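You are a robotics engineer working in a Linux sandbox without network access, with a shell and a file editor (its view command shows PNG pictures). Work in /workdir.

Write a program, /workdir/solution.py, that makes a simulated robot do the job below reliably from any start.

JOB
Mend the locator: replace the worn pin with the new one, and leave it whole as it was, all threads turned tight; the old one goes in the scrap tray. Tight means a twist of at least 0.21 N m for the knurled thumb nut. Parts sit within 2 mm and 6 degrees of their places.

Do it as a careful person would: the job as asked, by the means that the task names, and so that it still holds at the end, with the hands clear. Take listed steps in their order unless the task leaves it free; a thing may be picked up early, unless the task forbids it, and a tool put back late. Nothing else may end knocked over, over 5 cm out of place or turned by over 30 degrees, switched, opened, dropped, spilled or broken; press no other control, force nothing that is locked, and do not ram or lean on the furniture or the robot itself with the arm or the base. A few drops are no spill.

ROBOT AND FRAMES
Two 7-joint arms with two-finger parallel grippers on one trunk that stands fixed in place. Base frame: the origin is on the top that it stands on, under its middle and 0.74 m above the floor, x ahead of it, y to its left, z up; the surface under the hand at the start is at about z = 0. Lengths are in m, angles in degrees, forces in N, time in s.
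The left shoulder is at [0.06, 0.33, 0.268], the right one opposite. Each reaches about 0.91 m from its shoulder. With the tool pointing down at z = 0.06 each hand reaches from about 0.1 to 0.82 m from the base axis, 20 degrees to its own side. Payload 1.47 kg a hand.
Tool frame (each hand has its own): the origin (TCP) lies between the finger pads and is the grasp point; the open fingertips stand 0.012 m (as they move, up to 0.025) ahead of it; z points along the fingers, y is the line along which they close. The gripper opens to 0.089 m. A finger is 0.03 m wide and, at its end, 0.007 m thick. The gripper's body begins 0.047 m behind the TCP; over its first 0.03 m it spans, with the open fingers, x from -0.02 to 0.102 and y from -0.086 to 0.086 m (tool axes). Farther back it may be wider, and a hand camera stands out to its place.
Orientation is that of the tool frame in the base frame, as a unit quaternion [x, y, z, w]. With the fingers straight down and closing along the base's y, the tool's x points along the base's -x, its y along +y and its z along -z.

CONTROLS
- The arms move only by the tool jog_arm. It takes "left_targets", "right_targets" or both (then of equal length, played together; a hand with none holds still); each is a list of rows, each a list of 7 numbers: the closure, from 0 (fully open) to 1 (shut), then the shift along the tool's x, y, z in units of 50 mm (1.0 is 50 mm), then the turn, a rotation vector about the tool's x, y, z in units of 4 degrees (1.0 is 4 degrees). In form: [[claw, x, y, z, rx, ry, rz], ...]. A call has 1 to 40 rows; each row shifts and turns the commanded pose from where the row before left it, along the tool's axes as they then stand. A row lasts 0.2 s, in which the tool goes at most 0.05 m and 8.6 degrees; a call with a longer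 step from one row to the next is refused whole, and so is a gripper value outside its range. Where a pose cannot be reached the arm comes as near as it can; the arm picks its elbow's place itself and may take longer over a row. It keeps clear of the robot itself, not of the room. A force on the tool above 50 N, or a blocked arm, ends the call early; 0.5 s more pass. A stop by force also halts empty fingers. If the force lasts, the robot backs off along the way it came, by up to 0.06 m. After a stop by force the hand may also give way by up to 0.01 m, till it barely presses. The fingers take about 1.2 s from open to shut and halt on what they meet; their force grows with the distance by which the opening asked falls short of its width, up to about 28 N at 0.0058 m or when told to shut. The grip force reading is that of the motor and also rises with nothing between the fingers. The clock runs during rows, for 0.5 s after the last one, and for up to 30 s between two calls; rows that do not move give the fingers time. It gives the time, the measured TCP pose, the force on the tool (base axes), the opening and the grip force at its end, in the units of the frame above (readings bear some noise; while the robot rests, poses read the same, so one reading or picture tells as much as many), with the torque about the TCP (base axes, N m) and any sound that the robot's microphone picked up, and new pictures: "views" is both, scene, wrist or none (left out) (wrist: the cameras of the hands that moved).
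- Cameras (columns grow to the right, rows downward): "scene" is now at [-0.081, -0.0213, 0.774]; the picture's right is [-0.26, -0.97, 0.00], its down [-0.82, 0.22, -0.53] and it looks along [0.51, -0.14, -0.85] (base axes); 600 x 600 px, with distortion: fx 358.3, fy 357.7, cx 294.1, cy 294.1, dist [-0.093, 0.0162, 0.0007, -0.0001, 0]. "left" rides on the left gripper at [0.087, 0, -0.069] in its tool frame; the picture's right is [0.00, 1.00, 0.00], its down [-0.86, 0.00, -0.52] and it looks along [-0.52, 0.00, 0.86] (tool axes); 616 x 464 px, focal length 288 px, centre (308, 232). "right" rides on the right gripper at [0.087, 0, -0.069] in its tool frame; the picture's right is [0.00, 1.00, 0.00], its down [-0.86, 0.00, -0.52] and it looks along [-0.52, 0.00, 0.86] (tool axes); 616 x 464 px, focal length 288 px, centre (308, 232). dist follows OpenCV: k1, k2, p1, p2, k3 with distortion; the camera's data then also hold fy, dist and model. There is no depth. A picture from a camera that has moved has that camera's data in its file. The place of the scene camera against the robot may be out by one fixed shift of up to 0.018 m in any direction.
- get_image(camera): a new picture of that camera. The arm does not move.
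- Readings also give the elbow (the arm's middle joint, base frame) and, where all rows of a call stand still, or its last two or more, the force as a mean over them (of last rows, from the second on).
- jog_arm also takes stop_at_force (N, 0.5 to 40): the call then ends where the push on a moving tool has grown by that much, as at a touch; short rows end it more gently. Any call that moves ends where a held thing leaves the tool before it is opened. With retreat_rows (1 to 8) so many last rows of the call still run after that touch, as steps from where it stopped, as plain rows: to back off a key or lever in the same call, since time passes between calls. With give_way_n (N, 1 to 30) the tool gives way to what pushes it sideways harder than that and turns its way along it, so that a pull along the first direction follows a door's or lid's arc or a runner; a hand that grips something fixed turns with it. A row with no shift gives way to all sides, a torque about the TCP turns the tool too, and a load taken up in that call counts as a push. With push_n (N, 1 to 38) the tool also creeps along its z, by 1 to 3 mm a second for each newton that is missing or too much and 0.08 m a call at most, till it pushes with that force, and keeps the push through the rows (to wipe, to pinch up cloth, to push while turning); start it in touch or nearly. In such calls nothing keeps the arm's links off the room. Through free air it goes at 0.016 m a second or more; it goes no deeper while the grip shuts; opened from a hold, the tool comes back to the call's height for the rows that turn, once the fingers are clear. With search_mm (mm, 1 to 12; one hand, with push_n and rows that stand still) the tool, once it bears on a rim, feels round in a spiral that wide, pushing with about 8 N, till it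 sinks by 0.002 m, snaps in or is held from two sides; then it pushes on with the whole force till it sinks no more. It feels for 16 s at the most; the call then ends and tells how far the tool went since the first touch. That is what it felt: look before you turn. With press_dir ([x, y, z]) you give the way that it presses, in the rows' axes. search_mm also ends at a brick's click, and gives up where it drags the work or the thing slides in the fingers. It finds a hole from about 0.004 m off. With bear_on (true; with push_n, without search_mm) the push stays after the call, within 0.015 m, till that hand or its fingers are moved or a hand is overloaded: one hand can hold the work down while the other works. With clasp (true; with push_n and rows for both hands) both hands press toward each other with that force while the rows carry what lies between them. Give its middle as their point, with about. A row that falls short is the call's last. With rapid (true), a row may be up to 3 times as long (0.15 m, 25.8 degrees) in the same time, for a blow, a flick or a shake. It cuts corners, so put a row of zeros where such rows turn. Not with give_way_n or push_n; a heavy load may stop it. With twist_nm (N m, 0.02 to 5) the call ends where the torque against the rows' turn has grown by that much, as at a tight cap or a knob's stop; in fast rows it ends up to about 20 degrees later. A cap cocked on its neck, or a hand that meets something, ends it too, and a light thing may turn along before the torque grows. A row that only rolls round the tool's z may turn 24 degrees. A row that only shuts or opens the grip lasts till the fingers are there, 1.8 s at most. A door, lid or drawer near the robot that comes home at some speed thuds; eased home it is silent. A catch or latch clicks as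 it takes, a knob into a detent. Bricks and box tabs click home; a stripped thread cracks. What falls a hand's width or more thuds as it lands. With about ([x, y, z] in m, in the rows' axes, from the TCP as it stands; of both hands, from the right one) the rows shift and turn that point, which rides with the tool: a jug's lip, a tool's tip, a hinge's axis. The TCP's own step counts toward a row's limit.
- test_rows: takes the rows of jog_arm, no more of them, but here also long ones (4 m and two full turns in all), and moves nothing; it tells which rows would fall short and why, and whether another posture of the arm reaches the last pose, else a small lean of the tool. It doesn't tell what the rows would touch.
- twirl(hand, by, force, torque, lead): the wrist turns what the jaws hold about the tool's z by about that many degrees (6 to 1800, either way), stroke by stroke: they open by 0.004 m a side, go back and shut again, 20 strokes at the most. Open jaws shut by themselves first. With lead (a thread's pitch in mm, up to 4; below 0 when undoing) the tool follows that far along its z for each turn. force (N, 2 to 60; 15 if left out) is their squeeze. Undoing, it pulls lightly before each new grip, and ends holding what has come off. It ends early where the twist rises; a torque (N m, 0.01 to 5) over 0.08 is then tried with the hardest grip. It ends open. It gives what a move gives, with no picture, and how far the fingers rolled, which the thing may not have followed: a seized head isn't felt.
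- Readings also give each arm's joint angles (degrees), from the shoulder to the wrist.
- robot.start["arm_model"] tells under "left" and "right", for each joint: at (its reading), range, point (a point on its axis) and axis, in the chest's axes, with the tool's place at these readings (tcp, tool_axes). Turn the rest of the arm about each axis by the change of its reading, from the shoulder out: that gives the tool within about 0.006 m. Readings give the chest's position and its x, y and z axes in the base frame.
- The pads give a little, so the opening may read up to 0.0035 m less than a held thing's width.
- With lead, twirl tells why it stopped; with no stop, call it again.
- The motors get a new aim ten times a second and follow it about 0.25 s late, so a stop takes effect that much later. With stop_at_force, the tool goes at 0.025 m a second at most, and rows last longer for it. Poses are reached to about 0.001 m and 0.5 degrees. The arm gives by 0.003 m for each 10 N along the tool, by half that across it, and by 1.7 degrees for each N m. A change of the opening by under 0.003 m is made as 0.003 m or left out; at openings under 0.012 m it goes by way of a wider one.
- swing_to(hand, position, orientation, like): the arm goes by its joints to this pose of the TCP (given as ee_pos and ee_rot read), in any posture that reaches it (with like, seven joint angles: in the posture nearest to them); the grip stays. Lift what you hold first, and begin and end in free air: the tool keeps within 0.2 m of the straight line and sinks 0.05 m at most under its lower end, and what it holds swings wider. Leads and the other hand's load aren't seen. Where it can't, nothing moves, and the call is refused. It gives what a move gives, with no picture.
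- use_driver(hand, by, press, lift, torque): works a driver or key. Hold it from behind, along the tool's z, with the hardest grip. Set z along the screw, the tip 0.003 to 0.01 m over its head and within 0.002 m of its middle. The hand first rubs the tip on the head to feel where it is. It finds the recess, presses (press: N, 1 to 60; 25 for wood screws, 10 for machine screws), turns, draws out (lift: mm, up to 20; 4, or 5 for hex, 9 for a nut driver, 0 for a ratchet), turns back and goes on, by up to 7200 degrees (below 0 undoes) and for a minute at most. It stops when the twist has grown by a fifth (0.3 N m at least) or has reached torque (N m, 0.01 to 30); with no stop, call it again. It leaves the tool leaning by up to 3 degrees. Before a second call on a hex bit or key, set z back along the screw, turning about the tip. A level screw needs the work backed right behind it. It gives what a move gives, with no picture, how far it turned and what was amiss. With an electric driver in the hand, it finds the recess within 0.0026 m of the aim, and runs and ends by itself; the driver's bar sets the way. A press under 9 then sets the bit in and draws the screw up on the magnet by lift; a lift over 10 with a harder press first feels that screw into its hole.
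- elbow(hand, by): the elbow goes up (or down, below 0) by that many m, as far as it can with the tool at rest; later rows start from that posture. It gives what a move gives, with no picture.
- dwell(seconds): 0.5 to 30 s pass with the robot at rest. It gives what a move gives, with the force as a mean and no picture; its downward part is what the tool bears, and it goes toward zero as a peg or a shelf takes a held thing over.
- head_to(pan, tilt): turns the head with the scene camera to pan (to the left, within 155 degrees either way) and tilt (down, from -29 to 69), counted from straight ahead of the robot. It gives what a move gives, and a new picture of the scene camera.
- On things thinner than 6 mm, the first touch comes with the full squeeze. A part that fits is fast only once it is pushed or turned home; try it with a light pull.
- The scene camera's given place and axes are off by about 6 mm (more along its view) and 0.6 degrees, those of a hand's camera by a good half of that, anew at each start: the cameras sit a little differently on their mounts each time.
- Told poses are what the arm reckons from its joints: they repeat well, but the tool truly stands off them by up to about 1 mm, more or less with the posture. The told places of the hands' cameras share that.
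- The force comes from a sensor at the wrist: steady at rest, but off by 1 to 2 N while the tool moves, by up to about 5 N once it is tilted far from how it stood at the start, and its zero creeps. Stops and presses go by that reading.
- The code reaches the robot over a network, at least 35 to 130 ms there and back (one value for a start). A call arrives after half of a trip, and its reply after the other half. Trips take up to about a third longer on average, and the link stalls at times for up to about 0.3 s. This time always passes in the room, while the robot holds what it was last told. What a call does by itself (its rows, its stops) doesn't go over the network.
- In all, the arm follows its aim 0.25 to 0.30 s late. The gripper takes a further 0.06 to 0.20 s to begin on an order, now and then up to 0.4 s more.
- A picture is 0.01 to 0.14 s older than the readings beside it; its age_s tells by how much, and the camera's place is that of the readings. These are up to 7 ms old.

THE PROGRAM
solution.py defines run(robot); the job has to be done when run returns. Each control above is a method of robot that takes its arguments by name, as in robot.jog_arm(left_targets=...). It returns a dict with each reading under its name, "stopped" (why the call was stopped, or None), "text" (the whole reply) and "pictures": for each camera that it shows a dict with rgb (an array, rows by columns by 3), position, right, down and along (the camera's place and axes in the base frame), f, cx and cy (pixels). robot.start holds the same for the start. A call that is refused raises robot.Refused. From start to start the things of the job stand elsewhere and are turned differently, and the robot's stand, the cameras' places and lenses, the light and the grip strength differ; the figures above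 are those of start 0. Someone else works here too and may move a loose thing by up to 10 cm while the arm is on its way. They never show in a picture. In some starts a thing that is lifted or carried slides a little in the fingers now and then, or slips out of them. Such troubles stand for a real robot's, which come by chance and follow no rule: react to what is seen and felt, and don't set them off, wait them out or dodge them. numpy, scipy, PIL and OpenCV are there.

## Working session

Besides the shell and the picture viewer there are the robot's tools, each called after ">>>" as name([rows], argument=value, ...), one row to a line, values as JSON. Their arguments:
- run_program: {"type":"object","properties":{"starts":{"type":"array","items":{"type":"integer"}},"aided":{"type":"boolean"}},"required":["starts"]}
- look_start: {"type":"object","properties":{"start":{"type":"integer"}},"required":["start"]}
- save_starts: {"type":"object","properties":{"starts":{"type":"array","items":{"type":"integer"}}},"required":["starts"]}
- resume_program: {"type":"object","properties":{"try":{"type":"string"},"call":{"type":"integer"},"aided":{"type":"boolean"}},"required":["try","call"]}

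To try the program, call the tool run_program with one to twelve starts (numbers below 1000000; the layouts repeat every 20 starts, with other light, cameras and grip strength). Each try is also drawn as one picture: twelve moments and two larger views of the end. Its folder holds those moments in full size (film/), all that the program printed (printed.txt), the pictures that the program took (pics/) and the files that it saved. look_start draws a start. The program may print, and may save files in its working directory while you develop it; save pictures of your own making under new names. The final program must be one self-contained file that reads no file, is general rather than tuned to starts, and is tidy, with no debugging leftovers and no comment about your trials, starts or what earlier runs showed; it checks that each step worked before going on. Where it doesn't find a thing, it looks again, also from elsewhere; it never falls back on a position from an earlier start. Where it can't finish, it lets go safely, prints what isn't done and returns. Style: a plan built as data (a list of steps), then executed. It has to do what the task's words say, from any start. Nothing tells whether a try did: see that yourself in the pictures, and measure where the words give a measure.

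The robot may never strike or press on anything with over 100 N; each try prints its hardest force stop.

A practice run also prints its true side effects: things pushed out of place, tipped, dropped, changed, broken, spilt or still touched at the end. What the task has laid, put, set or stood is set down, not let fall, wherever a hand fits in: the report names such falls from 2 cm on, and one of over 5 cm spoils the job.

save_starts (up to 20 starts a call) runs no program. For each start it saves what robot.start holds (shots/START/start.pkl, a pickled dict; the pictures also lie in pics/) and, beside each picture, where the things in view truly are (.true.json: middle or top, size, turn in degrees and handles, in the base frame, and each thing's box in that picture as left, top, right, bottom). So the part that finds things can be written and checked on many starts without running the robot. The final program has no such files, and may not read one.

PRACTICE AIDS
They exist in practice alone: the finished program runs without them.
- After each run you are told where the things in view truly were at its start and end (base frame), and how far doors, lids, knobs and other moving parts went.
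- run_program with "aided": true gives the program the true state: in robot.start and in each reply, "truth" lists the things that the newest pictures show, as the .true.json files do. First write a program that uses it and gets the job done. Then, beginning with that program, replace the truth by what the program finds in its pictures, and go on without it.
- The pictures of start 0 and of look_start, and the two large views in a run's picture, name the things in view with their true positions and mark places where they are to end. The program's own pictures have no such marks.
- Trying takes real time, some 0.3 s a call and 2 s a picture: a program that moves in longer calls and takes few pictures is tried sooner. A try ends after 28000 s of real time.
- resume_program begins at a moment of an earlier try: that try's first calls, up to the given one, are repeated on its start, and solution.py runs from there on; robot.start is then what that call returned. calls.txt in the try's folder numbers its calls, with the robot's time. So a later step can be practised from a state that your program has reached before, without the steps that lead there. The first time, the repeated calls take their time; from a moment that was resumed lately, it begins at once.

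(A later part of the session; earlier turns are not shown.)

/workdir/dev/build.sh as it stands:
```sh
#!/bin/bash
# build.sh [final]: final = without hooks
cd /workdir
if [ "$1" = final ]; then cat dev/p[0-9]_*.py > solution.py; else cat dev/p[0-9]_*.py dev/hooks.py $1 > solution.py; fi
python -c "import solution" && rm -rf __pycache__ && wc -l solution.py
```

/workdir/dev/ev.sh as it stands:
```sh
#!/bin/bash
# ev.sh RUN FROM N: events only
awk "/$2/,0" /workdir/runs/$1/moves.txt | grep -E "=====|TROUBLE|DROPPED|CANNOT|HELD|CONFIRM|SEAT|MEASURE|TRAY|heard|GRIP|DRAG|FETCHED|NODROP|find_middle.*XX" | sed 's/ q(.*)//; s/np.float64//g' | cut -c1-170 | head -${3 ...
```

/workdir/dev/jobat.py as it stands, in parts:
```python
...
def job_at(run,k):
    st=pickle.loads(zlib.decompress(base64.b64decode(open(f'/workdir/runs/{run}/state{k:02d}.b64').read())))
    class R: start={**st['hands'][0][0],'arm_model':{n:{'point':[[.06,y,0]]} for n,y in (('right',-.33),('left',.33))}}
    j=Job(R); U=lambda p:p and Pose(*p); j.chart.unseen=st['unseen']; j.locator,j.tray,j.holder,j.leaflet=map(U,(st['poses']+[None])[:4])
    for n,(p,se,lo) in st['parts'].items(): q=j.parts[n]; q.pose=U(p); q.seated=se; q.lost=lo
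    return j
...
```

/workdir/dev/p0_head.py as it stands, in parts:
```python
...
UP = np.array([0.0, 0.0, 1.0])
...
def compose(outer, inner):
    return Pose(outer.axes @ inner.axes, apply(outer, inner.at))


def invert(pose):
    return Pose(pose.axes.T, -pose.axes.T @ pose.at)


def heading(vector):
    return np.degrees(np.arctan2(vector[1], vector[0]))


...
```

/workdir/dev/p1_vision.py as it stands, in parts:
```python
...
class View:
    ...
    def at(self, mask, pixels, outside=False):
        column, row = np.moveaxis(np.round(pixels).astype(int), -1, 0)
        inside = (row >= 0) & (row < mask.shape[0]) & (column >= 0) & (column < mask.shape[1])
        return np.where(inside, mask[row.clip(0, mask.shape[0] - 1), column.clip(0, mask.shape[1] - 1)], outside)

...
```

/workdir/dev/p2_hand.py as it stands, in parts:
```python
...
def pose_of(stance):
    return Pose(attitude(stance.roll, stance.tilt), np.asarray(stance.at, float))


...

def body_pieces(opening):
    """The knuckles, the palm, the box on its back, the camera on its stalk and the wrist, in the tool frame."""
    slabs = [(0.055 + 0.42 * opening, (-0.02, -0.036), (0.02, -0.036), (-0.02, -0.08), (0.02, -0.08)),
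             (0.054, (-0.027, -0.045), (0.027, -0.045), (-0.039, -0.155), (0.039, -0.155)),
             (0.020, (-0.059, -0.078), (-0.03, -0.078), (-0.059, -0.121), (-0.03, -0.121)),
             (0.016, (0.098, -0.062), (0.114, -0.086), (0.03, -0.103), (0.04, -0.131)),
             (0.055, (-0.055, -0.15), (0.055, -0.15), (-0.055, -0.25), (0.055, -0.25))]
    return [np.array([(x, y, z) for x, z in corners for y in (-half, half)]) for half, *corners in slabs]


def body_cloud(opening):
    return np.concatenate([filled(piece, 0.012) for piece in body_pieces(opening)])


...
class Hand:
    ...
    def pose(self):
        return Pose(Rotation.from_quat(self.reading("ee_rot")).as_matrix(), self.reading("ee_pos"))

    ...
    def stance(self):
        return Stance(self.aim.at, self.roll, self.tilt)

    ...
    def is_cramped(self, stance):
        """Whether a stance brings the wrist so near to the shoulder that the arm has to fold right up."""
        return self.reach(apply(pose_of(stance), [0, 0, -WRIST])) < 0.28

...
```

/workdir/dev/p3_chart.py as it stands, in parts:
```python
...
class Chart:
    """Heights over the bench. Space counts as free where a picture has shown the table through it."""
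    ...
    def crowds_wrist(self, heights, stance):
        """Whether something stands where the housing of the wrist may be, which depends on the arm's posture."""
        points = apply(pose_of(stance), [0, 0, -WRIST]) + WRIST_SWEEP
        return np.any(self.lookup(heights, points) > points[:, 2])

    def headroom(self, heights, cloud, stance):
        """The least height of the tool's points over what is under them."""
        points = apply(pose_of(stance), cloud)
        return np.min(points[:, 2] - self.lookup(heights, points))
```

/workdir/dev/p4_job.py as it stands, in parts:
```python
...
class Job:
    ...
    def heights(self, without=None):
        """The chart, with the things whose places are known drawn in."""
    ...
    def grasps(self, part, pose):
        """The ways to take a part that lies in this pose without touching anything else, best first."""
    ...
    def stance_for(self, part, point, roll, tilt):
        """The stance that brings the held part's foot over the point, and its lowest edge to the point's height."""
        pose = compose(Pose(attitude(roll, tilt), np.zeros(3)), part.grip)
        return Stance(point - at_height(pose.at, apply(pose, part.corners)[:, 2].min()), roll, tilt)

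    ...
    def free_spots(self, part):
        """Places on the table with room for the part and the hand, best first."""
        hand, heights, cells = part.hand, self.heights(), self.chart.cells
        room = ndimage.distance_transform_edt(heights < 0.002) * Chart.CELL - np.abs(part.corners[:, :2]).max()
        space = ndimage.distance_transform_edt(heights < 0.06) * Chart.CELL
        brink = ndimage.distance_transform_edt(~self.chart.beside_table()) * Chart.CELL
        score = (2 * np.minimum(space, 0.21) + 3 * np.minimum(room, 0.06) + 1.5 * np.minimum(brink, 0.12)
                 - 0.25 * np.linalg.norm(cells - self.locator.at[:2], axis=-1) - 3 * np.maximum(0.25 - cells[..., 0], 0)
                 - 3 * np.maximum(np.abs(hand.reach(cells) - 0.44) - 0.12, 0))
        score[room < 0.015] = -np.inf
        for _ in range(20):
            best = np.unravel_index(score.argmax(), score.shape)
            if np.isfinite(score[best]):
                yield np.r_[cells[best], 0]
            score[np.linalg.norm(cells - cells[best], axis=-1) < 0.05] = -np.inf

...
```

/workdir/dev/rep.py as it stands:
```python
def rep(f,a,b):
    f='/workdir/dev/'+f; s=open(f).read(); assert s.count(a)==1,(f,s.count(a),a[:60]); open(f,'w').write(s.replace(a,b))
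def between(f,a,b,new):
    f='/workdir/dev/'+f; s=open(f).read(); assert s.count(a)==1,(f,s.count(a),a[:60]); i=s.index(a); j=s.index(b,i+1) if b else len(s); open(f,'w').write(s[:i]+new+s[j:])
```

>>> run_program(starts=[5000,5001,5002,5003,5004,5005,5006,5007,5008,5009,5010,5011])

```text
start 5000: the program ran to its end; ended at 612 s after 376 calls; force stops 0; side effects: none; picture: runs/048_start5000/film.png
truly, at the start (base frame, m): new pin middle [0.34, 0.15, 0.053], turned -90.0 degrees; blue keeper plate middle [0.285, -0.05, 0.11], turned -90.0 degrees; black rest block middle [0.285, -0.05, 0.127], turned -90.0 degrees; knurled thumb nut middle [0.285, -0.008, 0.141], turned -90.0 degrees; knurled thumb nut middle [0.285, -0.092, 0.141], turned -90.0 degrees; worn pin middle [0.285, -0.05, 0.124], turned -90.0 degrees; loc scrap top [0.408, -0.337, 0.004], turned -126.0 degrees; leaflet middle [0.543, 0.077, 0.133], turned -91.0 degrees; scrap tray middle [0.408, -0.337, 0.018], turned -126.0 degrees
truly, at the end (base frame, m): new pin middle [0.285, -0.05, 0.124], turned -135.0 degrees; blue keeper plate middle [0.257, -0.583, 0.006], turned -134.0 degrees; black rest block middle [0.279, -0.254, 0.011], turned -90.0 degrees; knurled thumb nut middle [0.347, -0.478, 0.009], turned -123.0 degrees; knurled thumb nut middle [0.041, -0.092, 0.012], turned 109.0 degrees; worn pin middle [0.401, -0.332, 0.014], turned -28.0 degrees; loc scrap top [0.408, -0.337, 0.004], turned -126.0 degrees; scrap tray middle [0.408, -0.337, 0.018], turned -126.0 degrees
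take off the first nut: the right hand lost what it held
take off the rest block: the right hand lost what it held
fit the keeper plate: there is no place to leave the keeper plate
fit the keeper plate: there is no place to leave the keeper plate
fit the keeper plate: there is no place to leave the keeper plate
fit the keeper plate: there is no place to leave the keeper plate
fit the keeper plate: there is no place to leave the keeper plate
fit the keeper plate: there is no place to leave the keeper plate
fit the keeper plate: there is no place to leave the keeper plate
fit the keeper plate: there is no place to leave the keeper plate
Not done: fit the keeper plate; fit the rest block; screw on the first nut; screw on the second nut; make sure that the first nut is still tight; make sure that the worn pin still lies in the tray; take the hands clear

start 5001: the program ran to its end; ended at 596 s after 378 calls; force stops 0; side effects: none; picture: runs/048_start5001/film.png
truly, at the start (base frame, m): new pin middle [0.39, 0.25, 0.053], turned -90.0 degrees; blue keeper plate middle [0.335, 0.05, 0.11], turned -90.0 degrees; black rest block middle [0.335, 0.05, 0.127], turned -90.0 degrees; knurled thumb nut middle [0.335, 0.092, 0.141], turned -90.0 degrees; knurled thumb nut middle [0.335, 0.008, 0.141], turned -90.0 degrees; worn pin middle [0.335, 0.05, 0.124], turned -90.0 degrees; loc scrap top [0.434, -0.244, 0.004], turned -74.0 degrees; leaflet middle [0.582, 0.127, 0.133], turned -91.0 degrees; scrap tray middle [0.434, -0.244, 0.018], turned -74.0 degrees
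truly, at the end (base frame, m): new pin middle [0.335, 0.05, 0.124], turned -90.0 degrees; blue keeper plate middle [0.307, -0.527, 0.006], turned -91.0 degrees; black rest block middle [0.248, -0.123, 0.011], turned 60.0 degrees; knurled thumb nut middle [0.432, -0.467, 0.009], turned 103.0 degrees; knurled thumb nut middle [0.377, -0.398, 0.009], turned -127.0 degrees; worn pin middle [0.431, -0.248, 0.013], turned 36.0 degrees; scrap tray middle [0.434, -0.244, 0.018], turned -74.0 degrees
take off the rest block: the right hand lost what it held
fit the keeper plate: there is no place to leave the keeper plate
fit the keeper plate: there is no place to leave the keeper plate
fit the keeper plate: the right hand lost what it held
fit the keeper plate: there is no place to leave the keeper plate
fit the keeper plate: there is no place to leave the keeper plate
fit the keeper plate: there is no place to leave the keeper plate
fit the keeper plate: there is no place to leave the keeper plate
fit the keeper plate: there is no place to leave the keeper plate
Not done: fit the keeper plate; fit the rest block; screw on the first nut; screw on the second nut; make sure that the first nut is still tight; make sure that the worn pin still lies in the tray; take the hands clear

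start 5002: the program ran to its end; ended at 673 s after 433 calls; force stops 0; side effects: none; picture: runs/048_start5002/film.png
truly, at the start (base frame, m): new pin middle [0.34, 0.35, 0.053], turned -90.0 degrees; blue keeper plate middle [0.285, 0.15, 0.11], turned -90.0 degrees; black rest block middle [0.285, 0.15, 0.127], turned -90.0 degrees; knurled thumb nut middle [0.285, 0.192, 0.141], turned -90.0 degrees; knurled thumb nut middle [0.285, 0.108, 0.141], turned -90.0 degrees; worn pin middle [0.285, 0.15, 0.124], turned -90.0 degrees; loc scrap top [0.266, -0.116, 0.004], turned -120.0 degrees; leaflet middle [0.608, 0.159, 0.133], turned -95.0 degrees; scrap tray middle [0.266, -0.116, 0.018], turned -120.0 degrees
truly, at the end (base frame, m): new pin middle [0.285, 0.15, 0.124], turned -108.0 degrees; blue keeper plate middle [0.402, 0.003, 0.006], turned -91.0 degrees; black rest block middle [0.366, -0.422, 0.011], turned -90.0 degrees
fit the new pin: the left hand lost what it held
fit the keeper plate: there is no place to leave the keeper plate
fit the keeper plate: there is no place to leave the keeper plate
fit the keeper plate: there is no place to leave the keeper plate
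fit the keeper plate: there is no place to leave the keeper plate
fit the keeper plate: there is no place to leave the keeper plate
fit the keeper plate: there is no place to leave the keeper plate
fit the keeper plate: there is no place to leave the keeper plate
fit the keeper plate: there is no place to leave the keeper plate
Not done: fit the keeper plate; fit the rest block; screw on the first nut; screw on the second nut; make sure that the first nut is still tight; make sure that the worn pin still lies in the tray; take the hands clear

start 5003: the program ran to its end; ended at 535 s after 358 calls; force stops 0; side effects: none; picture: runs/048_start5003/film.png
truly, at the start (base frame, m): new pin middle [0.29, 0.35, 0.053], turned -90.0 degrees; blue keeper plate middle [0.235, 0.15, 0.11], turned -90.0 degrees; black rest block middle [0.235, 0.15, 0.127], turned -90.0 degrees; knurled thumb nut middle [0.235, 0.192, 0.141], turned -90.0 degrees; knurled thumb nut middle [0.235, 0.108, 0.141], turned -90.0 degrees; worn pin middle [0.235, 0.15, 0.124], turned -90.0 degrees; loc scrap top [0.284, -0.124, 0.004], turned -112.0 degrees; leaflet middle [0.538, 0.198, 0.133], turned -103.0 degrees; scrap tray middle [0.284, -0.124, 0.018], turned -112.0 degrees
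truly, at the end (base frame, m): new pin middle [0.235, 0.15, 0.124], turned -150.0 degrees; blue keeper plate middle [0.343, -0.457, 0.006], turned -89.0 degrees; black rest block middle [0.414, -0.182, 0.011], turned -90.0 degrees; knurled thumb nut middle [0.378, -0.364, 0.009], turned -88.0 degrees; knurled thumb nut middle [0.372, -0.264, 0.009], turned -80.0 degrees; worn pin middle [0.289, -0.126, 0.013], turned 55.0 degrees; loc scrap top [0.284, -0.124, 0.004], turned -112.0 degrees
fit the keeper plate: there is no place to leave the keeper plate
fit the keeper plate: there is no place to leave the keeper plate
fit the keeper plate: there is no place to leave the keeper plate
fit the keeper plate: there is no place to leave the keeper plate
fit the keeper plate: there is no place to leave the keeper plate
fit the keeper plate: there is no place to leave the keeper plate
fit the keeper plate: there is no place to leave the keeper plate
fit the keeper plate: there is no place to leave the keeper plate
Not done: fit the keeper plate; fit the rest block; screw on the first nut; screw on the second nut; make sure that the first nut is still tight; make sure that the worn pin still lies in the tray; take the hands clear

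start 5004: the program ran to its end; ended at 838 s after 663 calls; force stops 0; side effects: none; picture: runs/048_start5004/film.png
truly, at the start (base frame, m): new pin middle [0.34, 0.2, 0.053], turned -90.0 degrees; blue keeper plate middle [0.285, 0.0, 0.11], turned -90.0 degrees; black rest block middle [0.285, 0.0, 0.127], turned -90.0 degrees; knurled thumb nut middle [0.285, 0.042, 0.141], turned -90.0 degrees; knurled thumb nut middle [0.285, -0.042, 0.141], turned -90.0 degrees; worn pin middle [0.285, 0.0, 0.124], turned -90.0 degrees; loc scrap top [0.444, -0.266, 0.004], turned -112.0 degrees; leaflet middle [0.499, 0.129, 0.133], turned -80.0 degrees; scrap tray middle [0.444, -0.266, 0.018], turned -112.0 degrees
truly, at the end (base frame, m): new pin middle [0.285, 0.0, 0.124], turned -105.0 degrees; blue keeper plate middle [0.459, -0.554, 0.006], turned 164.0 degrees; black rest block middle [0.254, -0.59, 0.011], turned -90.0 degrees; knurled thumb nut middle [0.333, -0.498, 0.009], turned -118.0 degrees; knurled thumb nut middle [0.372, -0.409, 0.009], turned -83.0 degrees; worn pin middle [0.439, -0.271, 0.013], turned -1.0 degrees; loc scrap top [0.444, -0.266, 0.004], turned -112.0 degrees; scrap tray middle [0.444, -0.266, 0.018], turned -112.0 degrees
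fit the keeper plate: the keeper plate could not be taken squarely
fit the keeper plate: the keeper plate could not be taken squarely
fit the keeper plate: the keeper plate could not be taken squarely
fit the keeper plate: the right hand lost what it held
fit the keeper plate: there is no place to leave the keeper plate
fit the keeper plate: there is no place to leave the keeper plate
fit the keeper plate: there is no place to leave the keeper plate
fit the keeper plate: there is no place to leave the keeper plate
Not done: fit the keeper plate; fit the rest block; screw on the first nut; screw on the second nut; make sure that the first nut is still tight; make sure that the worn pin still lies in the tray; take the hands clear

start 5005: the program ran to its end; ended at 535 s after 331 calls; force stops 0; side effects: none; picture: runs/048_start5005/film.png
truly, at the start (base frame, m): new pin middle [0.39, 0.3, 0.053], turned -90.0 degrees; blue keeper plate middle [0.335, 0.1, 0.11], turned -90.0 degrees; black rest block middle [0.335, 0.1, 0.127], turned -90.0 degrees; knurled thumb nut middle [0.335, 0.142, 0.141], turned -90.0 degrees; knurled thumb nut middle [0.335, 0.058, 0.141], turned -90.0 degrees; worn pin middle [0.335, 0.1, 0.124], turned -90.0 degrees; loc scrap top [0.527, -0.144, 0.004], turned -113.0 degrees; leaflet middle [0.548, 0.211, 0.133], turned -95.0 degrees
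truly, at the end (base frame, m): new pin middle [0.335, 0.1, 0.124], turned -105.0 degrees; blue keeper plate middle [0.258, -0.081, 0.006], turned -46.0 degrees; black rest block middle [0.379, -0.383, 0.011], turned -90.0 degrees; knurled thumb nut middle [0.394, -0.247, 0.009], turned -85.0 degrees; knurled thumb nut middle [0.344, -0.171, 0.009], turned -106.0 degrees; worn pin middle [0.519, -0.146, 0.014], turned -16.0 degrees; loc scrap top [0.527, -0.144, 0.004], turned -113.0 degrees
fit the keeper plate: there is no place to leave the keeper plate
fit the keeper plate: there is no place to leave the keeper plate
fit the keeper plate: there is no place to leave the keeper plate
fit the keeper plate: there is no place to leave the keeper plate
fit the keeper plate: there is no place to leave the keeper plate
fit the keeper plate: there is no place to leave the keeper plate
fit the keeper plate: there is no place to leave the keeper plate
fit the keeper plate: there is no place to leave the keeper plate
Not done: fit the keeper plate; fit the rest block; screw on the first nut; screw on the second nut; make sure that the first nut is still tight; make sure that the worn pin still lies in the tray; take the hands clear

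start 5006: the program ran to its end; ended at 1089 s after 912 calls; force stops 0; side effects: none; picture: runs/048_start5006/film.png
truly, at the start (base frame, m): new pin middle [0.29, 0.35, 0.053], turned -90.0 degrees; blue keeper plate middle [0.235, 0.15, 0.11], turned -90.0 degrees; black rest block middle [0.235, 0.15, 0.127], turned -90.0 degrees; knurled thumb nut middle [0.235, 0.192, 0.141], turned -90.0 degrees; knurled thumb nut middle [0.235, 0.108, 0.141], turned -90.0 degrees; worn pin middle [0.235, 0.15, 0.124], turned -90.0 degrees; loc scrap top [0.253, -0.157, 0.004], turned -116.0 degrees; leaflet middle [0.512, 0.19, 0.133], turned -87.0 degrees
truly, at the end (base frame, m): new pin middle [0.235, 0.15, 0.124], turned -135.0 degrees; blue keeper plate middle [0.458, -0.149, 0.006], turned -140.0 degrees; black rest block middle [0.338, -0.008, 0.011], turned -90.0 degrees; knurled thumb nut middle [0.379, -0.329, 0.009], turned -76.0 degrees; knurled thumb nut middle [0.366, -0.239, 0.009], turned -155.0 degrees; worn pin middle [0.257, -0.152, 0.013], turned -160.0 degrees; loc scrap top [0.253, -0.157, 0.004], turned -116.0 degrees
fit the keeper plate: the right hand lost what it held
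fit the keeper plate: the keeper plate could not be taken squarely
fit the keeper plate: the right hand lost what it held
fit the keeper plate: the keeper plate could not be taken squarely
fit the keeper plate: the keeper plate could not be taken squarely
fit the keeper plate: the keeper plate could not be taken squarely
fit the keeper plate: the keeper plate could not be taken squarely
fit the keeper plate: the keeper plate could not be taken squarely
Not done: fit the keeper plate; fit the rest block; screw on the first nut; screw on the second nut; make sure that the first nut is still tight; make sure that the worn pin still lies in the tray; take the hands clear

start 5007: the program ran to its end; ended at 549 s after 338 calls; force stops 0; side effects: none; picture: runs/048_start5007/film.png
truly, at the start (base frame, m): new pin middle [0.34, 0.15, 0.053], turned -90.0 degrees; blue keeper plate middle [0.285, -0.05, 0.11], turned -90.0 degrees; black rest block middle [0.285, -0.05, 0.127], turned -90.0 degrees; knurled thumb nut middle [0.285, -0.008, 0.141], turned -90.0 degrees; knurled thumb nut middle [0.285, -0.092, 0.141], turned -90.0 degrees; worn pin middle [0.285, -0.05, 0.124], turned -90.0 degrees; loc scrap top [0.293, -0.265, 0.004], turned -99.0 degrees; scrap tray middle [0.293, -0.265, 0.018], turned -99.0 degrees; leaflet middle [0.623, 0.033, 0.133], turned -88.0 degrees
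truly, at the end (base frame, m): new pin middle [0.285, -0.05, 0.124], turned -133.0 degrees; blue keeper plate middle [0.383, -0.603, 0.006], turned -90.0 degrees; black rest block middle [0.254, -0.588, 0.011], turned -90.0 degrees; knurled thumb nut middle [0.343, -0.487, 0.009], turned -103.0 degrees; knurled thumb nut middle [0.383, -0.408, 0.009], turned -113.0 degrees; worn pin middle [0.298, -0.266, 0.013], turned 160.0 degrees; loc scrap top [0.293, -0.265, 0.004], turned -99.0 degrees; scrap tray middle [0.293, -0.265, 0.018], turned -99.0 degrees
fit the keeper plate: there is no place to leave the keeper plate
fit the keeper plate: there is no place to leave the keeper plate
fit the keeper plate: there is no place to leave the keeper plate
fit the keeper plate: there is no place to leave the keeper plate
fit the keeper plate: there is no place to leave the keeper plate
fit the keeper plate: there is no place to leave the keeper plate
fit the keeper plate: there is no place to leave the keeper plate
fit the keeper plate: there is no place to leave the keeper plate
Not done: fit the keeper plate; fit the rest block; screw on the first nut; screw on the second nut; make sure that the first nut is still tight; make sure that the worn pin still lies in the tray; take the hands clear

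start 5008: the program ran to its end; ended at 532 s after 329 calls; force stops 0; side effects: none; picture: runs/048_start5008/film.png
truly, at the start (base frame, m): new pin middle [0.29, 0.15, 0.053], turned -90.0 degrees; blue keeper plate middle [0.235, -0.05, 0.11], turned -90.0 degrees; black rest block middle [0.235, -0.05, 0.127], turned -90.0 degrees; knurled thumb nut middle [0.235, -0.008, 0.141], turned -90.0 degrees; knurled thumb nut middle [0.235, -0.092, 0.141], turned -90.0 degrees; worn pin middle [0.235, -0.05, 0.124], turned -90.0 degrees; loc scrap top [0.325, -0.33, 0.004], turned -76.0 degrees; leaflet middle [0.547, -0.151, 0.133], turned -98.0 degrees; scrap tray middle [0.325, -0.33, 0.018], turned -76.0 degrees
truly, at the end (base frame, m): new pin middle [0.235, -0.05, 0.124], turned -135.0 degrees; blue keeper plate middle [0.362, -0.159, 0.006], turned -91.0 degrees; black rest block middle [0.383, 0.047, 0.011], turned -90.0 degrees; knurled thumb nut middle [0.261, -0.577, 0.009], turned -125.0 degrees; knurled thumb nut middle [0.322, -0.512, 0.009], turned -124.0 degrees; worn pin middle [0.32, -0.33, 0.013], turned 32.0 degrees; loc scrap top [0.325, -0.33, 0.004], turned -76.0 degrees; scrap tray middle [0.325, -0.33, 0.018], turned -76.0 degrees
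fit the keeper plate: there is no place to leave the keeper plate
fit the keeper plate: there is no place to leave the keeper plate
fit the keeper plate: there is no place to leave the keeper plate
fit the keeper plate: there is no place to leave the keeper plate
fit the keeper plate: there is no place to leave the keeper plate
fit the keeper plate: there is no place to leave the keeper plate
fit the keeper plate: there is no place to leave the keeper plate
fit the keeper plate: there is no place to leave the keeper plate
Not done: fit the keeper plate; fit the rest block; screw on the first nut; screw on the second nut; make sure that the first nut is still tight; make sure that the worn pin still lies in the tray; take the hands clear

start 5009: the program ran to its end; ended at 1145 s after 988 calls; force stops 0; side effects: none; picture: runs/048_start5009/film.png
truly, at the start (base frame, m): new pin middle [0.39, 0.3, 0.053], turned -90.0 degrees; blue keeper plate middle [0.335, 0.1, 0.11], turned -90.0 degrees; black rest block middle [0.335, 0.1, 0.127], turned -90.0 degrees; knurled thumb nut middle [0.335, 0.142, 0.141], turned -90.0 degrees; knurled thumb nut middle [0.335, 0.058, 0.141], turned -90.0 degrees; worn pin middle [0.335, 0.1, 0.124], turned -90.0 degrees; loc scrap top [0.322, -0.096, 0.004], turned -116.0 degrees; leaflet middle [0.574, 0.178, 0.133], turned -85.0 degrees; scrap tray middle [0.322, -0.096, 0.018], turned -116.0 degrees
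truly, at the end (base frame, m): new pin middle [0.335, 0.1, 0.124], turned -105.0 degrees; blue keeper plate middle [0.528, -0.287, 0.006], turned -136.0 degrees; black rest block middle [0.434, -0.443, 0.011], turned -90.0 degrees; knurled thumb nut middle [0.382, -0.318, 0.009], turned 107.0 degrees; knurled thumb nut middle [0.407, -0.228, 0.009], turned -123.0 degrees; worn pin middle [0.321, -0.099, 0.013], turned 51.0 degrees; loc scrap top [0.322, -0.096, 0.004], turned -116.0 degrees
fit the keeper plate: the keeper plate could not be taken squarely
fit the keeper plate: the keeper plate could not be taken squarely
fit the keeper plate: the keeper plate could not be taken squarely
fit the keeper plate: the keeper plate could not be taken squarely
fit the keeper plate: the keeper plate could not be taken squarely
fit the keeper plate: the keeper plate could not be taken squarely
fit the keeper plate: the keeper plate could not be taken squarely
fit the keeper plate: the keeper plate could not be taken squarely
Not done: fit the keeper plate; fit the rest block; screw on the first nut; screw on the second nut; make sure that the first nut is still tight; make sure that the worn pin still lies in the tray; take the hands clear

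start 5010: the program ran to its end; ended at 518 s after 338 calls; force stops 0; side effects: none; picture: runs/048_start5010/film.png
truly, at the start (base frame, m): new pin middle [0.39, 0.25, 0.053], turned -90.0 degrees; blue keeper plate middle [0.335, 0.05, 0.11], turned -90.0 degrees; black rest block middle [0.335, 0.05, 0.127], turned -90.0 degrees; knurled thumb nut middle [0.335, 0.092, 0.141], turned -90.0 degrees; knurled thumb nut middle [0.335, 0.008, 0.141], turned -90.0 degrees; worn pin middle [0.335, 0.05, 0.124], turned -90.0 degrees; loc scrap top [0.344, -0.192, 0.004], turned -56.0 degrees; scrap tray middle [0.344, -0.192, 0.018], turned -56.0 degrees; leaflet middle [0.607, -0.02, 0.133], turned -92.0 degrees
truly, at the end (base frame, m): new pin middle [0.335, 0.05, 0.124], turned -90.0 degrees; blue keeper plate middle [0.429, -0.552, 0.006], turned -91.0 degrees; black rest block middle [0.32, -0.518, 0.011], turned -90.0 degrees; knurled thumb nut middle [0.432, -0.452, 0.009], turned -77.0 degrees; knurled thumb nut middle [0.378, -0.382, 0.009], turned -80.0 degrees; worn pin middle [0.34, -0.19, 0.014], turned 16.0 degrees; loc scrap top [0.344, -0.192, 0.004], turned -56.0 degrees
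fit the keeper plate: there is no place to leave the keeper plate
fit the keeper plate: there is no place to leave the keeper plate
fit the keeper plate: there is no place to leave the keeper plate
fit the keeper plate: there is no place to leave the keeper plate
fit the keeper plate: there is no place to leave the keeper plate
fit the keeper plate: there is no place to leave the keeper plate
fit the keeper plate: there is no place to leave the keeper plate
fit the keeper plate: there is no place to leave the keeper plate
Not done: fit the keeper plate; fit the rest block; screw on the first nut; screw on the second nut; make sure that the first nut is still tight; make sure that the worn pin still lies in the tray; take the hands clear

start 5011: the program ran to its end; ended at 568 s after 344 calls; force stops 0; side effects: none; picture: runs/048_start5011/film.png
truly, at the start (base frame, m): new pin middle [0.34, 0.35, 0.053], turned -90.0 degrees; blue keeper plate middle [0.285, 0.15, 0.11], turned -90.0 degrees; black rest block middle [0.285, 0.15, 0.127], turned -90.0 degrees; knurled thumb nut middle [0.285, 0.192, 0.141], turned -90.0 degrees; knurled thumb nut middle [0.285, 0.108, 0.141], turned -90.0 degrees; worn pin middle [0.285, 0.15, 0.124], turned -90.0 degrees; loc scrap top [0.428, -0.113, 0.004], turned -75.0 degrees; leaflet middle [0.569, 0.238, 0.133], turned -88.0 degrees; scrap tray middle [0.428, -0.113, 0.018], turned -75.0 degrees
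truly, at the end (base frame, m): new pin middle [0.285, 0.15, 0.124], turned -120.0 degrees; blue keeper plate middle [0.253, -0.023, 0.006], turned -45.0 degrees; black rest block middle [0.374, -0.403, 0.011], turned -90.0 degrees; knurled thumb nut middle [0.379, -0.272, 0.009], turned -156.0 degrees; knurled thumb nut middle [0.293, -0.122, 0.009], turned 110.0 degrees; worn pin middle [0.431, -0.111, 0.013], turned -144.0 degrees; loc scrap top [0.428, -0.113, 0.004], turned -75.0 degrees
fit the keeper plate: there is no place to leave the keeper plate
fit the keeper plate: there is no place to leave the keeper plate
fit the keeper plate: there is no place to leave the keeper plate
fit the keeper plate: there is no place to leave the keeper plate
fit the keeper plate: there is no place to leave the keeper plate
fit the keeper plate: there is no place to leave the keeper plate
fit the keeper plate: there is no place to leave the keeper plate
fit the keeper plate: there is no place to leave the keeper plate
Not done: fit the keeper plate; fit the rest block; screw on the first nut; screw on the second nut; make sure that the first nut is still tight; make sure that the worn pin still lies in the tray; take the hands clear
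```

```bash
cd /workdir; grep -n -A14 "^def body_pieces\|^def body_cloud" dev/bak_a/p2_hand.py | head -40; dev/ev.sh 048_start5003 "fit the keeper" 14;  dev/ev.sh 048_start5009 "fit the keeper" 14; dev/ev.sh 048_start5009 "take off the keeper" 8; cat dev/jobat.py
```

```text
34:def body_cloud(opening):
35-    """Points through the fingers' linkage, the camera and the wrist, in the tool frame."""
36-    pieces = [box(0.054, 0.112 + 0.84 * opening, -0.09, -0.045), box(0.09, 0.05, -0.12, -0.043) + [0.063, 0, 0],
37-              box(0.1, 0.12, -0.25, -0.078)]
38-    return np.concatenate([filled(piece, 0.012) for piece in pieces])
39-
40-
41-def gripper_cloud(*openings):
42-    fingers = [filled(piece, 0.006) for opening in openings for piece in finger_pieces(opening)]
43-    return np.concatenate(fingers + [body_cloud(max(openings))])
44-
45-
46-class Hand:
47-    """One arm with its gripper and camera. `aim` is the pose that the arm was last told to hold."""
48-
[459] ===== fit the keeper plate calls 291
[469] CONFIRM keeper plate True ov0.96 sh1.00 d(-0.3 -0.0 0.0) (343.9 -456.9 0.0) yaw90.2 up(0.00 0.00 1.00) 
[477] HELD keeper plate 1.00 d(-0.4 0.0 -0.1) hold(0.1 0.0 19.2) lean-0.5 
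[477] TROUBLE there is no place to leave the keeper plate
[478] TROUBLE there is no place to leave the keeper plate
[480] HELD keeper plate 1.00 d(0.0 0.0 -0.0) hold(0.1 0.0 19.2) lean-0.5 
[484] CONFIRM keeper plate True ov0.96 sh1.00 d(1.2 0.1 0.0) (342.7 -457.1 0.0) yaw90.1 up(0.00 -0.00 1.00) 
[492] CONFIRM keeper plate True ov0.96 sh1.00 d(-0.1 -0.2 0.0) (342.6 -457.2 0.0) yaw90.1 up(0.00 -0.00 1.00) 
[500] HELD keeper plate 1.00 d(-0.1 0.0 -0.1) hold(-0.2 0.0 19.0) lean-0.1 
[500] TROUBLE there is no place to leave the keeper plate
[501] TROUBLE there is no place to leave the keeper plate
[502] TROUBLE there is no place to leave the keeper plate
[504] HELD keeper plate 1.00 d(-0.0 0.0 -0.0) hold(-0.2 0.0 19.0) lean-0.1 
[508] CONFIRM keeper plate True ov0.96 sh1.00 d(0.6 0.0 0.0) (342.8 -456.9 0.0) yaw90.1 up(0.00 0.00 1.00) 
[471] ===== fit the keeper plate calls 285
[481] CONFIRM keeper plate True ov0.92 sh1.00 d(0.1 -0.1 0.0) (526.3 -288.8 0.0) yaw44.9 up(-0.00 0.00 1.00) 
[488] HELD keeper plate 0.82 d(0.2 0.0 -0.6) hold(-0.9 0.0 22.4) lean14.6 
[489] HELD keeper plate 0.81 d(0.1 0.0 -0.1) hold(-0.8 0.0 22.2) lean14.5 
[493] CONFIRM keeper plate True ov0.92 sh0.99 d(0.3 -0.5 0.0) (528.0 -288.0 0.0) yaw44.5 up(0.00 0.00 1.00) 
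[496] CONFIRM keeper plate True ov0.92 sh1.00 d(0.1 0.2 0.0) (528.1 -287.8 0.0) yaw44.6 up(0.00 0.00 1.00) 
[502] HELD keeper plate 0.83 d(0.0 0.0 -0.5) hold(-0.7 0.0 21.9) lean14.6 
[504] HELD keeper plate 0.83 d(0.1 0.0 -0.1) hold(-0.6 0.0 21.7) lean14.4 
[508] CONFIRM keeper plate True ov0.92 sh0.99 d(0.1 0.3 0.0) (527.8 -288.1 0.0) yaw44.5 up(-0.00 0.00 1.00) 
[510] CONFIRM keeper plate True ov0.91 sh1.00 d(0.2 -0.0 0.0) (527.9 -288.1 0.0) yaw44.5 up(-0.00 0.00 1.00) 
[517] HELD keeper plate 0.83 d(0.1 0.0 -0.5) hold(-1.0 0.0 21.6) lean14.5 
[521] HELD keeper plate 0.88 d(-0.0 0.0 0.1) hold(-1.1 0.0 21.7) lean14.8 
[525] CONFIRM keeper plate True ov0.92 sh1.00 d(0.3 -0.3 0.0) (527.4 -287.3 0.0) yaw-45.6 up(-0.00 0.00 1.00) 
[528] CONFIRM keeper plate True ov0.93 sh1.00 d(-0.3 0.1 0.0) (527.1 -287.3 0.0) yaw-45.6 up(-0.00 0.00 1.00) 
[380] ===== take off the keeper plate calls 221
[398] HELD keeper plate 0.79 d(-0.4 0.0 1.7) hold(-0.3 0.0 20.5) lean30.2 
[402] HELD keeper plate 0.72 d(0.1 0.0 -0.1) hold(-0.2 0.0 20.4) lean30.1 
[406] CONFIRM keeper plate True ov0.91 sh1.00 d(-0.5 0.0 0.0) (526.1 -288.7 0.0) yaw45.0 up(-0.00 0.00 1.00) 
[406] ===== lay the worn pin in the scrap tray calls 240
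[424] HELD worn pin 0.33 d(-0.6 0.0 -1.1) hold(-0.8 0.0 11.9) lean-29.9 
[428] TRAY True 0.88 (322.6 -96.0 -0.0) yaw63.6 up(0.00 0.00 1.00)
[430] TRAY True 0.80 (322.9 -95.9 -0.0) yaw63.5 up(0.00 0.00 1.00)
exec(open('/workdir/dev/off.py').read())
import pickle,zlib,base64
def job_at(run,k):
    st=pickle.loads(zlib.decompress(base64.b64decode(open(f'/workdir/runs/{run}/state{k:02d}.b64').read())))
    class R: start={**st['hands'][0][0],'arm_model':{n:{'point':[[.06,y,0]]} for n,y in (('right',-.33),('left',.33))}}
    j=Job(R); U=lambda p:p and Pose(*p); j.chart.unseen=st['unseen']; j.locator,j.tray,j.holder,j.leaflet=map(U,(st['poses']+[None])[:4])
    for n,(p,se,lo) in st['parts'].items(): q=j.parts[n]; q.pose=U(p); q.seated=se; q.lost=lo
    return j
if __name__=='__main__':
  j=job_at('024_start140',8); p=j.parts['rest block']; print(p.pose.at,heading(p.pose.axes[:,0]),len(j.grasps(p)))
  t=time.time()
  for h,a,b in islice(j.shoves(p),5): print(h.name,a.at*1000,a.roll,a.tilt,(b.at-a.at)*1000)
  p.pose=Pose(turn('z',30)@turn('x',132),np.array([.3,-.2,.027]))
  for h,a,b in islice(j.shoves(p),3): print(h.name,a.at*1000,a.roll,a.tilt,(b.at-a.at)*1000,p.pose.axes[:,2])
  print(time.time()-t)
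```

```bash
cd /workdir; cat > /tmp/dbg.py <<'E'
exec(open('/workdir/dev/jobat.py').read().split("if __name__")[0])
for run in ('048_start5009','048_start5006','048_start5004'):
    j=job_at(run,7); p=j.parts['keeper plate']; H=j.heights(without=p)
    print(run,p.pose.at,heading(p.pose.axes[:,0]))
    for g in j.grasps(p,p.pose)[:8]: print('  ',g.hand.name,(g.stance.at*1000).round(),round(g.stance.roll),g.stance.tilt,j.chart.crowds_wrist(H,g.stance),g.hand.is_cramped(g.stance))
    cv2.imwrite(f'/tmp/h{run[-1]}.png',cv2.resize(cv2.applyColorMap((H/.28*255).clip(0,255).astype(np.uint8),cv2.COLORMAP_JET)[::-1,::-1].copy(),None,fx=1.5,fy=1.5,interpolation=0))
cv2.imwrite('/tmp/h.png',np.hstack([cv2.imread(f'/tmp/h{k}.png') for k in '964']))
E
python /tmp/dbg.py; dev/ev.sh 048_start5009 "fit the keeper" 400 | grep -c CANNOT; dev/ev.sh 048_start5006 "fit the keeper" 8;  dev/ev.sh 048_start5004 "fit the keeper" 8
```

```text
048_start5009 [ 0.53 -0.29  0.  ] 44.99400478111417
   right [ 523. -292.   28.] 135 15 False False
   right [ 523. -292.   28.] 315 -15 False False
   right [ 519. -295.   29.] 135 30 False False
   right [ 519. -295.   29.] 315 -30 False False
   right [ 517. -298.   29.] 135 45 False False
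   right [ 506. -308.   25.] 135 0 False False
   right [ 506. -308.   25.] 315 0 False False
   right [ 542. -272.   28.] 135 15 False False
048_start5006 [ 0.46 -0.15  0.  ] 44.983133330616404
   right [ 456. -151.   28.] 135 15 False False
   right [ 452. -154.   29.] 135 30 False False
   left [ 456. -151.   28.] -45 -15 False False
   left [ 456. -151.   28.] -225 15 False False
   left [ 452. -154.   29.] -45 -30 False False
   right [ 449. -157.   29.] 135 45 False True
   left [ 452. -154.   29.] -225 30 False False
   right [ 436. -171.   28.] 135 15 False False
048_start5004 [ 0.48 -0.47  0.  ] 0.014666529064792527
   right [ 476. -474.   28.] 180 15 False False
   right [ 472. -474.   29.] 180 30 False False
   right [ 453. -474.   25.] 180 0 False False
   right [ 468. -474.   29.] 180 45 False True
   right [ 448. -474.   28.] 180 15 False False
   right [ 504. -474.   28.] 180 15 False False
   right [ 465. -474.   26.] 180 60 False True
   right [ 444. -474.   29.] 180 30 False False
0
[454] ===== fit the keeper plate calls 277
[461] CONFIRM keeper plate True ov0.93 sh1.00 d(-0.2 0.1 0.0) (458.8 -147.5 0.0) yaw44.9 up(0.00 0.00 1.00) 
[468] HELD keeper plate 0.99 d(-0.2 0.0 -0.0) hold(-0.9 0.0 22.5) lean15.0 
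[470] HELD keeper plate 0.99 d(0.0 0.0 0.0) hold(-0.9 0.0 22.5) lean15.1 
[474] CONFIRM keeper plate True ov0.93 sh1.00 d(0.2 0.0 0.0) (457.5 -147.6 0.0) yaw44.7 up(-0.00 0.00 1.00) 
[476] CONFIRM keeper plate True ov0.93 sh1.00 d(-0.1 -0.2 0.0) (457.4 -147.8 0.0) yaw44.7 up(-0.00 0.00 1.00) 
[482] TROUBLE the right hand lost what it held
[506] MEASURE keeper plate (456.9 -147.5 6.0) (0) 0.92 (456.6 -147.8 0.0) yaw44.4 up(0.00 0.00 1.00) 
[456] ===== fit the keeper plate calls 271
[464] CONFIRM keeper plate True ov0.93 sh1.00 d(-0.7 0.1 0.0) (480.6 -473.6 0.0) yaw-0.1 up(0.00 0.00 1.00) 
[473] HELD keeper plate 1.00 d(0.1 0.0 -0.2) hold(-0.6 0.0 22.3) lean14.8 
[474] HELD keeper plate 1.00 d(-0.0 0.0 0.0) hold(-0.6 0.0 22.3) lean14.7 
[479] CONFIRM keeper plate True ov0.92 sh1.00 d(0.2 -0.0 0.0) (487.8 -477.9 0.0) yaw0.1 up(-0.00 0.00 1.00) 
[481] CONFIRM keeper plate True ov0.93 sh1.00 d(-0.1 -0.2 0.0) (487.7 -478.0 0.0) yaw0.1 up(-0.00 0.00 1.00) 
[490] HELD keeper plate 0.96 d(0.1 0.0 -0.2) hold(-1.0 0.0 22.2) lean15.2 
[492] HELD keeper plate 0.96 d(0.1 0.0 -0.1) hold(-1.0 0.0 22.1) lean15.1 
```

View /tmp/h.png

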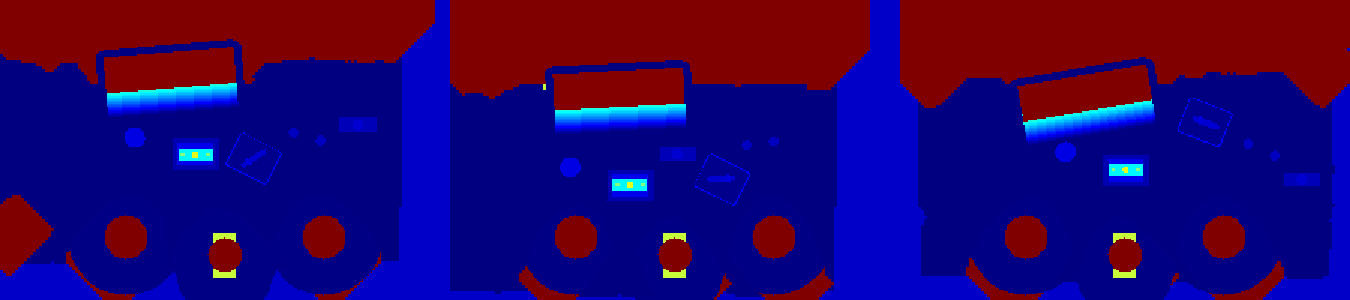

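```bash
cd /workdir; python - <<'E'
exec(open('dev/rep.py').read())
between('p2_hand.py','def body_pieces(opening):','def body_cloud','''def body_pieces(opening):
    """The palm, the box on its back, the camera on its stalk, the wrist and the knuckles, in the tool frame."""
    slabs = [((-0.054, 0.054), (-0.027, -0.047), (0.027, -0.047), (-0.039, -0.155), (0.039, -0.155)),
             ((-0.020, 0.020), (-0.059, -0.078), (-0.03, -0.078), (-0.059, -0.121), (-0.03, -0.121)),
             ((-0.016, 0.016), (0.098, -0.062), (0.114, -0.086), (0.03, -0.103), (0.04, -0.131)),
             ((-0.055, 0.055), (-0.055, -0.15), (0.055, -0.15), (-0.055, -0.25), (0.055, -0.25))]
    slabs += [((0.025 * side, (0.055 + 0.42 * opening) * side), *product((-0.02, 0.02), (-0.036, -0.08)))
              for side in (1, -1)]
    return [np.array([(x, y, z) for x, z in corners for y in sides]) for sides, *corners in slabs]


''')
rep('p4_job.py','''        score[room < 0.015] = -np.inf
''','''        score[(room < 0.015) | (ndimage.distance_transform_edt(heights < 0.18) * Chart.CELL < 0.145)] = -np.inf
''')
rep('p4_job.py','''"""Places on the table with room for the part and the hand, best first."""''','''"""Places on the table with room for the part, and for the hand and wrist straight over it, best first."""''')
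E
dev/build.sh; ls runs | grep -E "^03[67]" | head -3; cat > /tmp/dbg.py <<'E'
exec(open('/workdir/dev/jobat.py').read().split("if __name__")[0])
for n in range(5000,5012):
    run=f'048_start{n}'
    j=job_at(run,4); p=j.parts['keeper plate']; p.pose=compose(j.locator,p.seat); G=j.grasps(p,p.pose); g=G[0]
    out=f'{n} grasp {g.hand.name} t{g.stance.tilt} z{g.stance.at[2]*1000:.1f} '
    p.grip=compose(invert(pose_of(g.stance)),p.pose)
    for h in j.hands:
        p.hand=h; S=list(j.free_spots(p)); out+=f' {h.name} {len(S)} {(S[0][:2]*1000).round()}'
    p.hand=g.hand; H=ndimage.maximum_filter(j.heights(),3)
    st=j.stance_for(p,compose(j.locator,p.seat).at+.002*UP,g.stance.roll,0)
    print(out,'headroom',round(j.chart.headroom(H,body_cloud(p.width+.03),st)*1000,1))
E
python /tmp/dbg.py
```

```text
1757 solution.py
036_start200
036_start201
036_start202
5000 grasp right t0 z129.0  right 20 [ 258. -582.] left 20 [353. 468.] headroom 9.0
5001 grasp right t0 z129.0  right 20 [ 312. -522.] left 20 [353. 468.] headroom 9.0
5002 grasp right t0 z129.0  right 20 [402.   3.] left 20 [288. 562.] headroom 9.0
5003 grasp right t0 z129.0  right 20 [ 342. -458.] left 20 [277. 568.] headroom 9.0
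5004 grasp right t0 z129.0  right 20 [ 332. -162.] left 20 [308. 532.] headroom 9.0
5005 grasp right t0 z129.0  right 20 [258. -83.] left 20 [322. 518.] headroom 9.0
5006 grasp right t0 z129.0  right 20 [ 358. -442.] left 20 [277. 568.] headroom 9.0
5007 grasp right t0 z129.0  right 20 [432. -57.] left 20 [367. 418.] headroom 9.0
5008 grasp right t0 z129.0  right 20 [ 362. -157.] left 20 [342. 482.] headroom 9.0
5009 grasp right t0 z129.0  right 20 [ 488. -298.] left 20 [328. 512.] headroom 9.0
5010 grasp right t0 z129.0  right 20 [ 428. -552.] left 20 [353. 468.] headroom 9.0
5011 grasp right t0 z129.0  right 20 [253. -22.] left 20 [282. 562.] headroom 9.0
```

>>> run_program(starts=[5012,5013,5014,5015])

```text
start 5012: the program ran to its end; ended at 780 s after 488 calls; force stops 0; side effects: none; picture: runs/049_start5012/film.png
truly, at the start (base frame, m): new pin middle [0.29, 0.2, 0.053], turned -90.0 degrees; blue keeper plate middle [0.235, 0.0, 0.11], turned -90.0 degrees; black rest block middle [0.235, 0.0, 0.127], turned -90.0 degrees; knurled thumb nut middle [0.235, 0.042, 0.141], turned -90.0 degrees; knurled thumb nut middle [0.235, -0.042, 0.141], turned -90.0 degrees; worn pin middle [0.235, 0.0, 0.124], turned -90.0 degrees; loc scrap top [0.316, -0.292, 0.004], turned -65.0 degrees; leaflet middle [0.538, -0.029, 0.133], turned -96.0 degrees; scrap tray middle [0.316, -0.292, 0.018], turned -65.0 degrees
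truly, at the end (base frame, m): new pin middle [0.235, 0.0, 0.124], turned -135.0 degrees; blue keeper plate middle [0.235, 0.0, 0.11], turned -90.0 degrees; black rest block middle [0.235, 0.0, 0.127], turned -90.0 degrees; knurled thumb nut middle [0.235, 0.042, 0.141], turned -53.0 degrees; knurled thumb nut middle [0.235, -0.042, 0.141], turned -120.0 degrees; worn pin middle [0.312, -0.294, 0.014], turned 31.0 degrees; loc scrap top [0.316, -0.292, 0.004], turned -65.0 degrees; scrap tray middle [0.316, -0.292, 0.018], turned -65.0 degrees
The locator is mended.

start 5013: the program ran to its end; ended at 781 s after 494 calls; force stops 0; side effects: none; picture: runs/049_start5013/film.png
truly, at the start (base frame, m): new pin middle [0.39, 0.25, 0.053], turned -90.0 degrees; blue keeper plate middle [0.335, 0.05, 0.11], turned -90.0 degrees; black rest block middle [0.335, 0.05, 0.127], turned -90.0 degrees; knurled thumb nut middle [0.335, 0.092, 0.141], turned -90.0 degrees; knurled thumb nut middle [0.335, 0.008, 0.141], turned -90.0 degrees; worn pin middle [0.335, 0.05, 0.124], turned -90.0 degrees; loc scrap top [0.435, -0.19, 0.004], turned -110.0 degrees; scrap tray middle [0.435, -0.19, 0.018], turned -110.0 degrees; leaflet middle [0.594, 0.149, 0.133], turned -81.0 degrees
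truly, at the end (base frame, m): new pin middle [0.335, 0.05, 0.124], turned -90.0 degrees; blue keeper plate middle [0.335, 0.05, 0.11], turned -90.0 degrees; black rest block middle [0.334, 0.05, 0.127], turned -90.0 degrees; knurled thumb nut middle [0.335, 0.092, 0.141], turned 38.0 degrees; knurled thumb nut middle [0.335, 0.008, 0.141], turned 14.0 degrees; worn pin middle [0.432, -0.188, 0.013], turned -1.0 degrees; loc scrap top [0.435, -0.19, 0.004], turned -110.0 degrees
The locator is mended.

start 5014: the program ran to its end; ended at 841 s after 494 calls; force stops 0; side effects: none; picture: runs/049_start5014/film.png
truly, at the start (base frame, m): new pin middle [0.34, 0.2, 0.053], turned -90.0 degrees; blue keeper plate middle [0.285, 0.0, 0.11], turned -90.0 degrees; black rest block middle [0.285, 0.0, 0.127], turned -90.0 degrees; knurled thumb nut middle [0.285, 0.042, 0.141], turned -90.0 degrees; knurled thumb nut middle [0.285, -0.042, 0.141], turned -90.0 degrees; worn pin middle [0.285, 0.0, 0.124], turned -90.0 degrees; loc scrap top [0.269, -0.2, 0.004], turned -59.0 degrees; scrap tray middle [0.269, -0.2, 0.018], turned -59.0 degrees; leaflet middle [0.583, 0.071, 0.133], turned -92.0 degrees
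truly, at the end (base frame, m): new pin middle [0.285, 0.0, 0.124], turned -130.0 degrees; blue keeper plate middle [0.285, 0.0, 0.11], turned -90.0 degrees; black rest block middle [0.285, -0.001, 0.127], turned -91.0 degrees; knurled thumb nut middle [0.285, 0.042, 0.141], turned 23.0 degrees; knurled thumb nut middle [0.285, -0.042, 0.141], turned 51.0 degrees; worn pin middle [0.265, -0.202, 0.013], turned 51.0 degrees; loc scrap top [0.269, -0.2, 0.004], turned -59.0 degrees; scrap tray middle [0.269, -0.2, 0.018], turned -59.0 degrees
screw on the first nut: the right arm fell short of its aim
The locator is mended.

start 5015: the program ran to its end; ended at 827 s after 503 calls; force stops 0; side effects: none; picture: runs/049_start5015/film.png
truly, at the start (base frame, m): new pin middle [0.34, 0.2, 0.053], turned -90.0 degrees; blue keeper plate middle [0.285, 0.0, 0.11], turned -90.0 degrees; black rest block middle [0.285, 0.0, 0.127], turned -90.0 degrees; knurled thumb nut middle [0.285, 0.042, 0.141], turned -90.0 degrees; knurled thumb nut middle [0.285, -0.042, 0.141], turned -90.0 degrees; worn pin middle [0.285, 0.0, 0.124], turned -90.0 degrees; loc scrap top [0.28, -0.243, 0.004], turned -91.0 degrees; leaflet middle [0.507, 0.129, 0.133], turned -92.0 degrees; scrap tray middle [0.28, -0.243, 0.018], turned -91.0 degrees
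truly, at the end (base frame, m): new pin middle [0.285, 0.0, 0.124], turned -135.0 degrees; blue keeper plate middle [0.285, 0.0, 0.11], turned -90.0 degrees; black rest block middle [0.284, -0.001, 0.127], turned -90.0 degrees; knurled thumb nut middle [0.285, 0.042, 0.141], turned 45.0 degrees; knurled thumb nut middle [0.285, -0.042, 0.141], turned 33.0 degrees; worn pin middle [0.276, -0.249, 0.013], turned 42.0 degrees; loc scrap top [0.28, -0.243, 0.004], turned -91.0 degrees; scrap tray middle [0.28, -0.243, 0.018], turned -91.0 degrees
The locator is mended.
```

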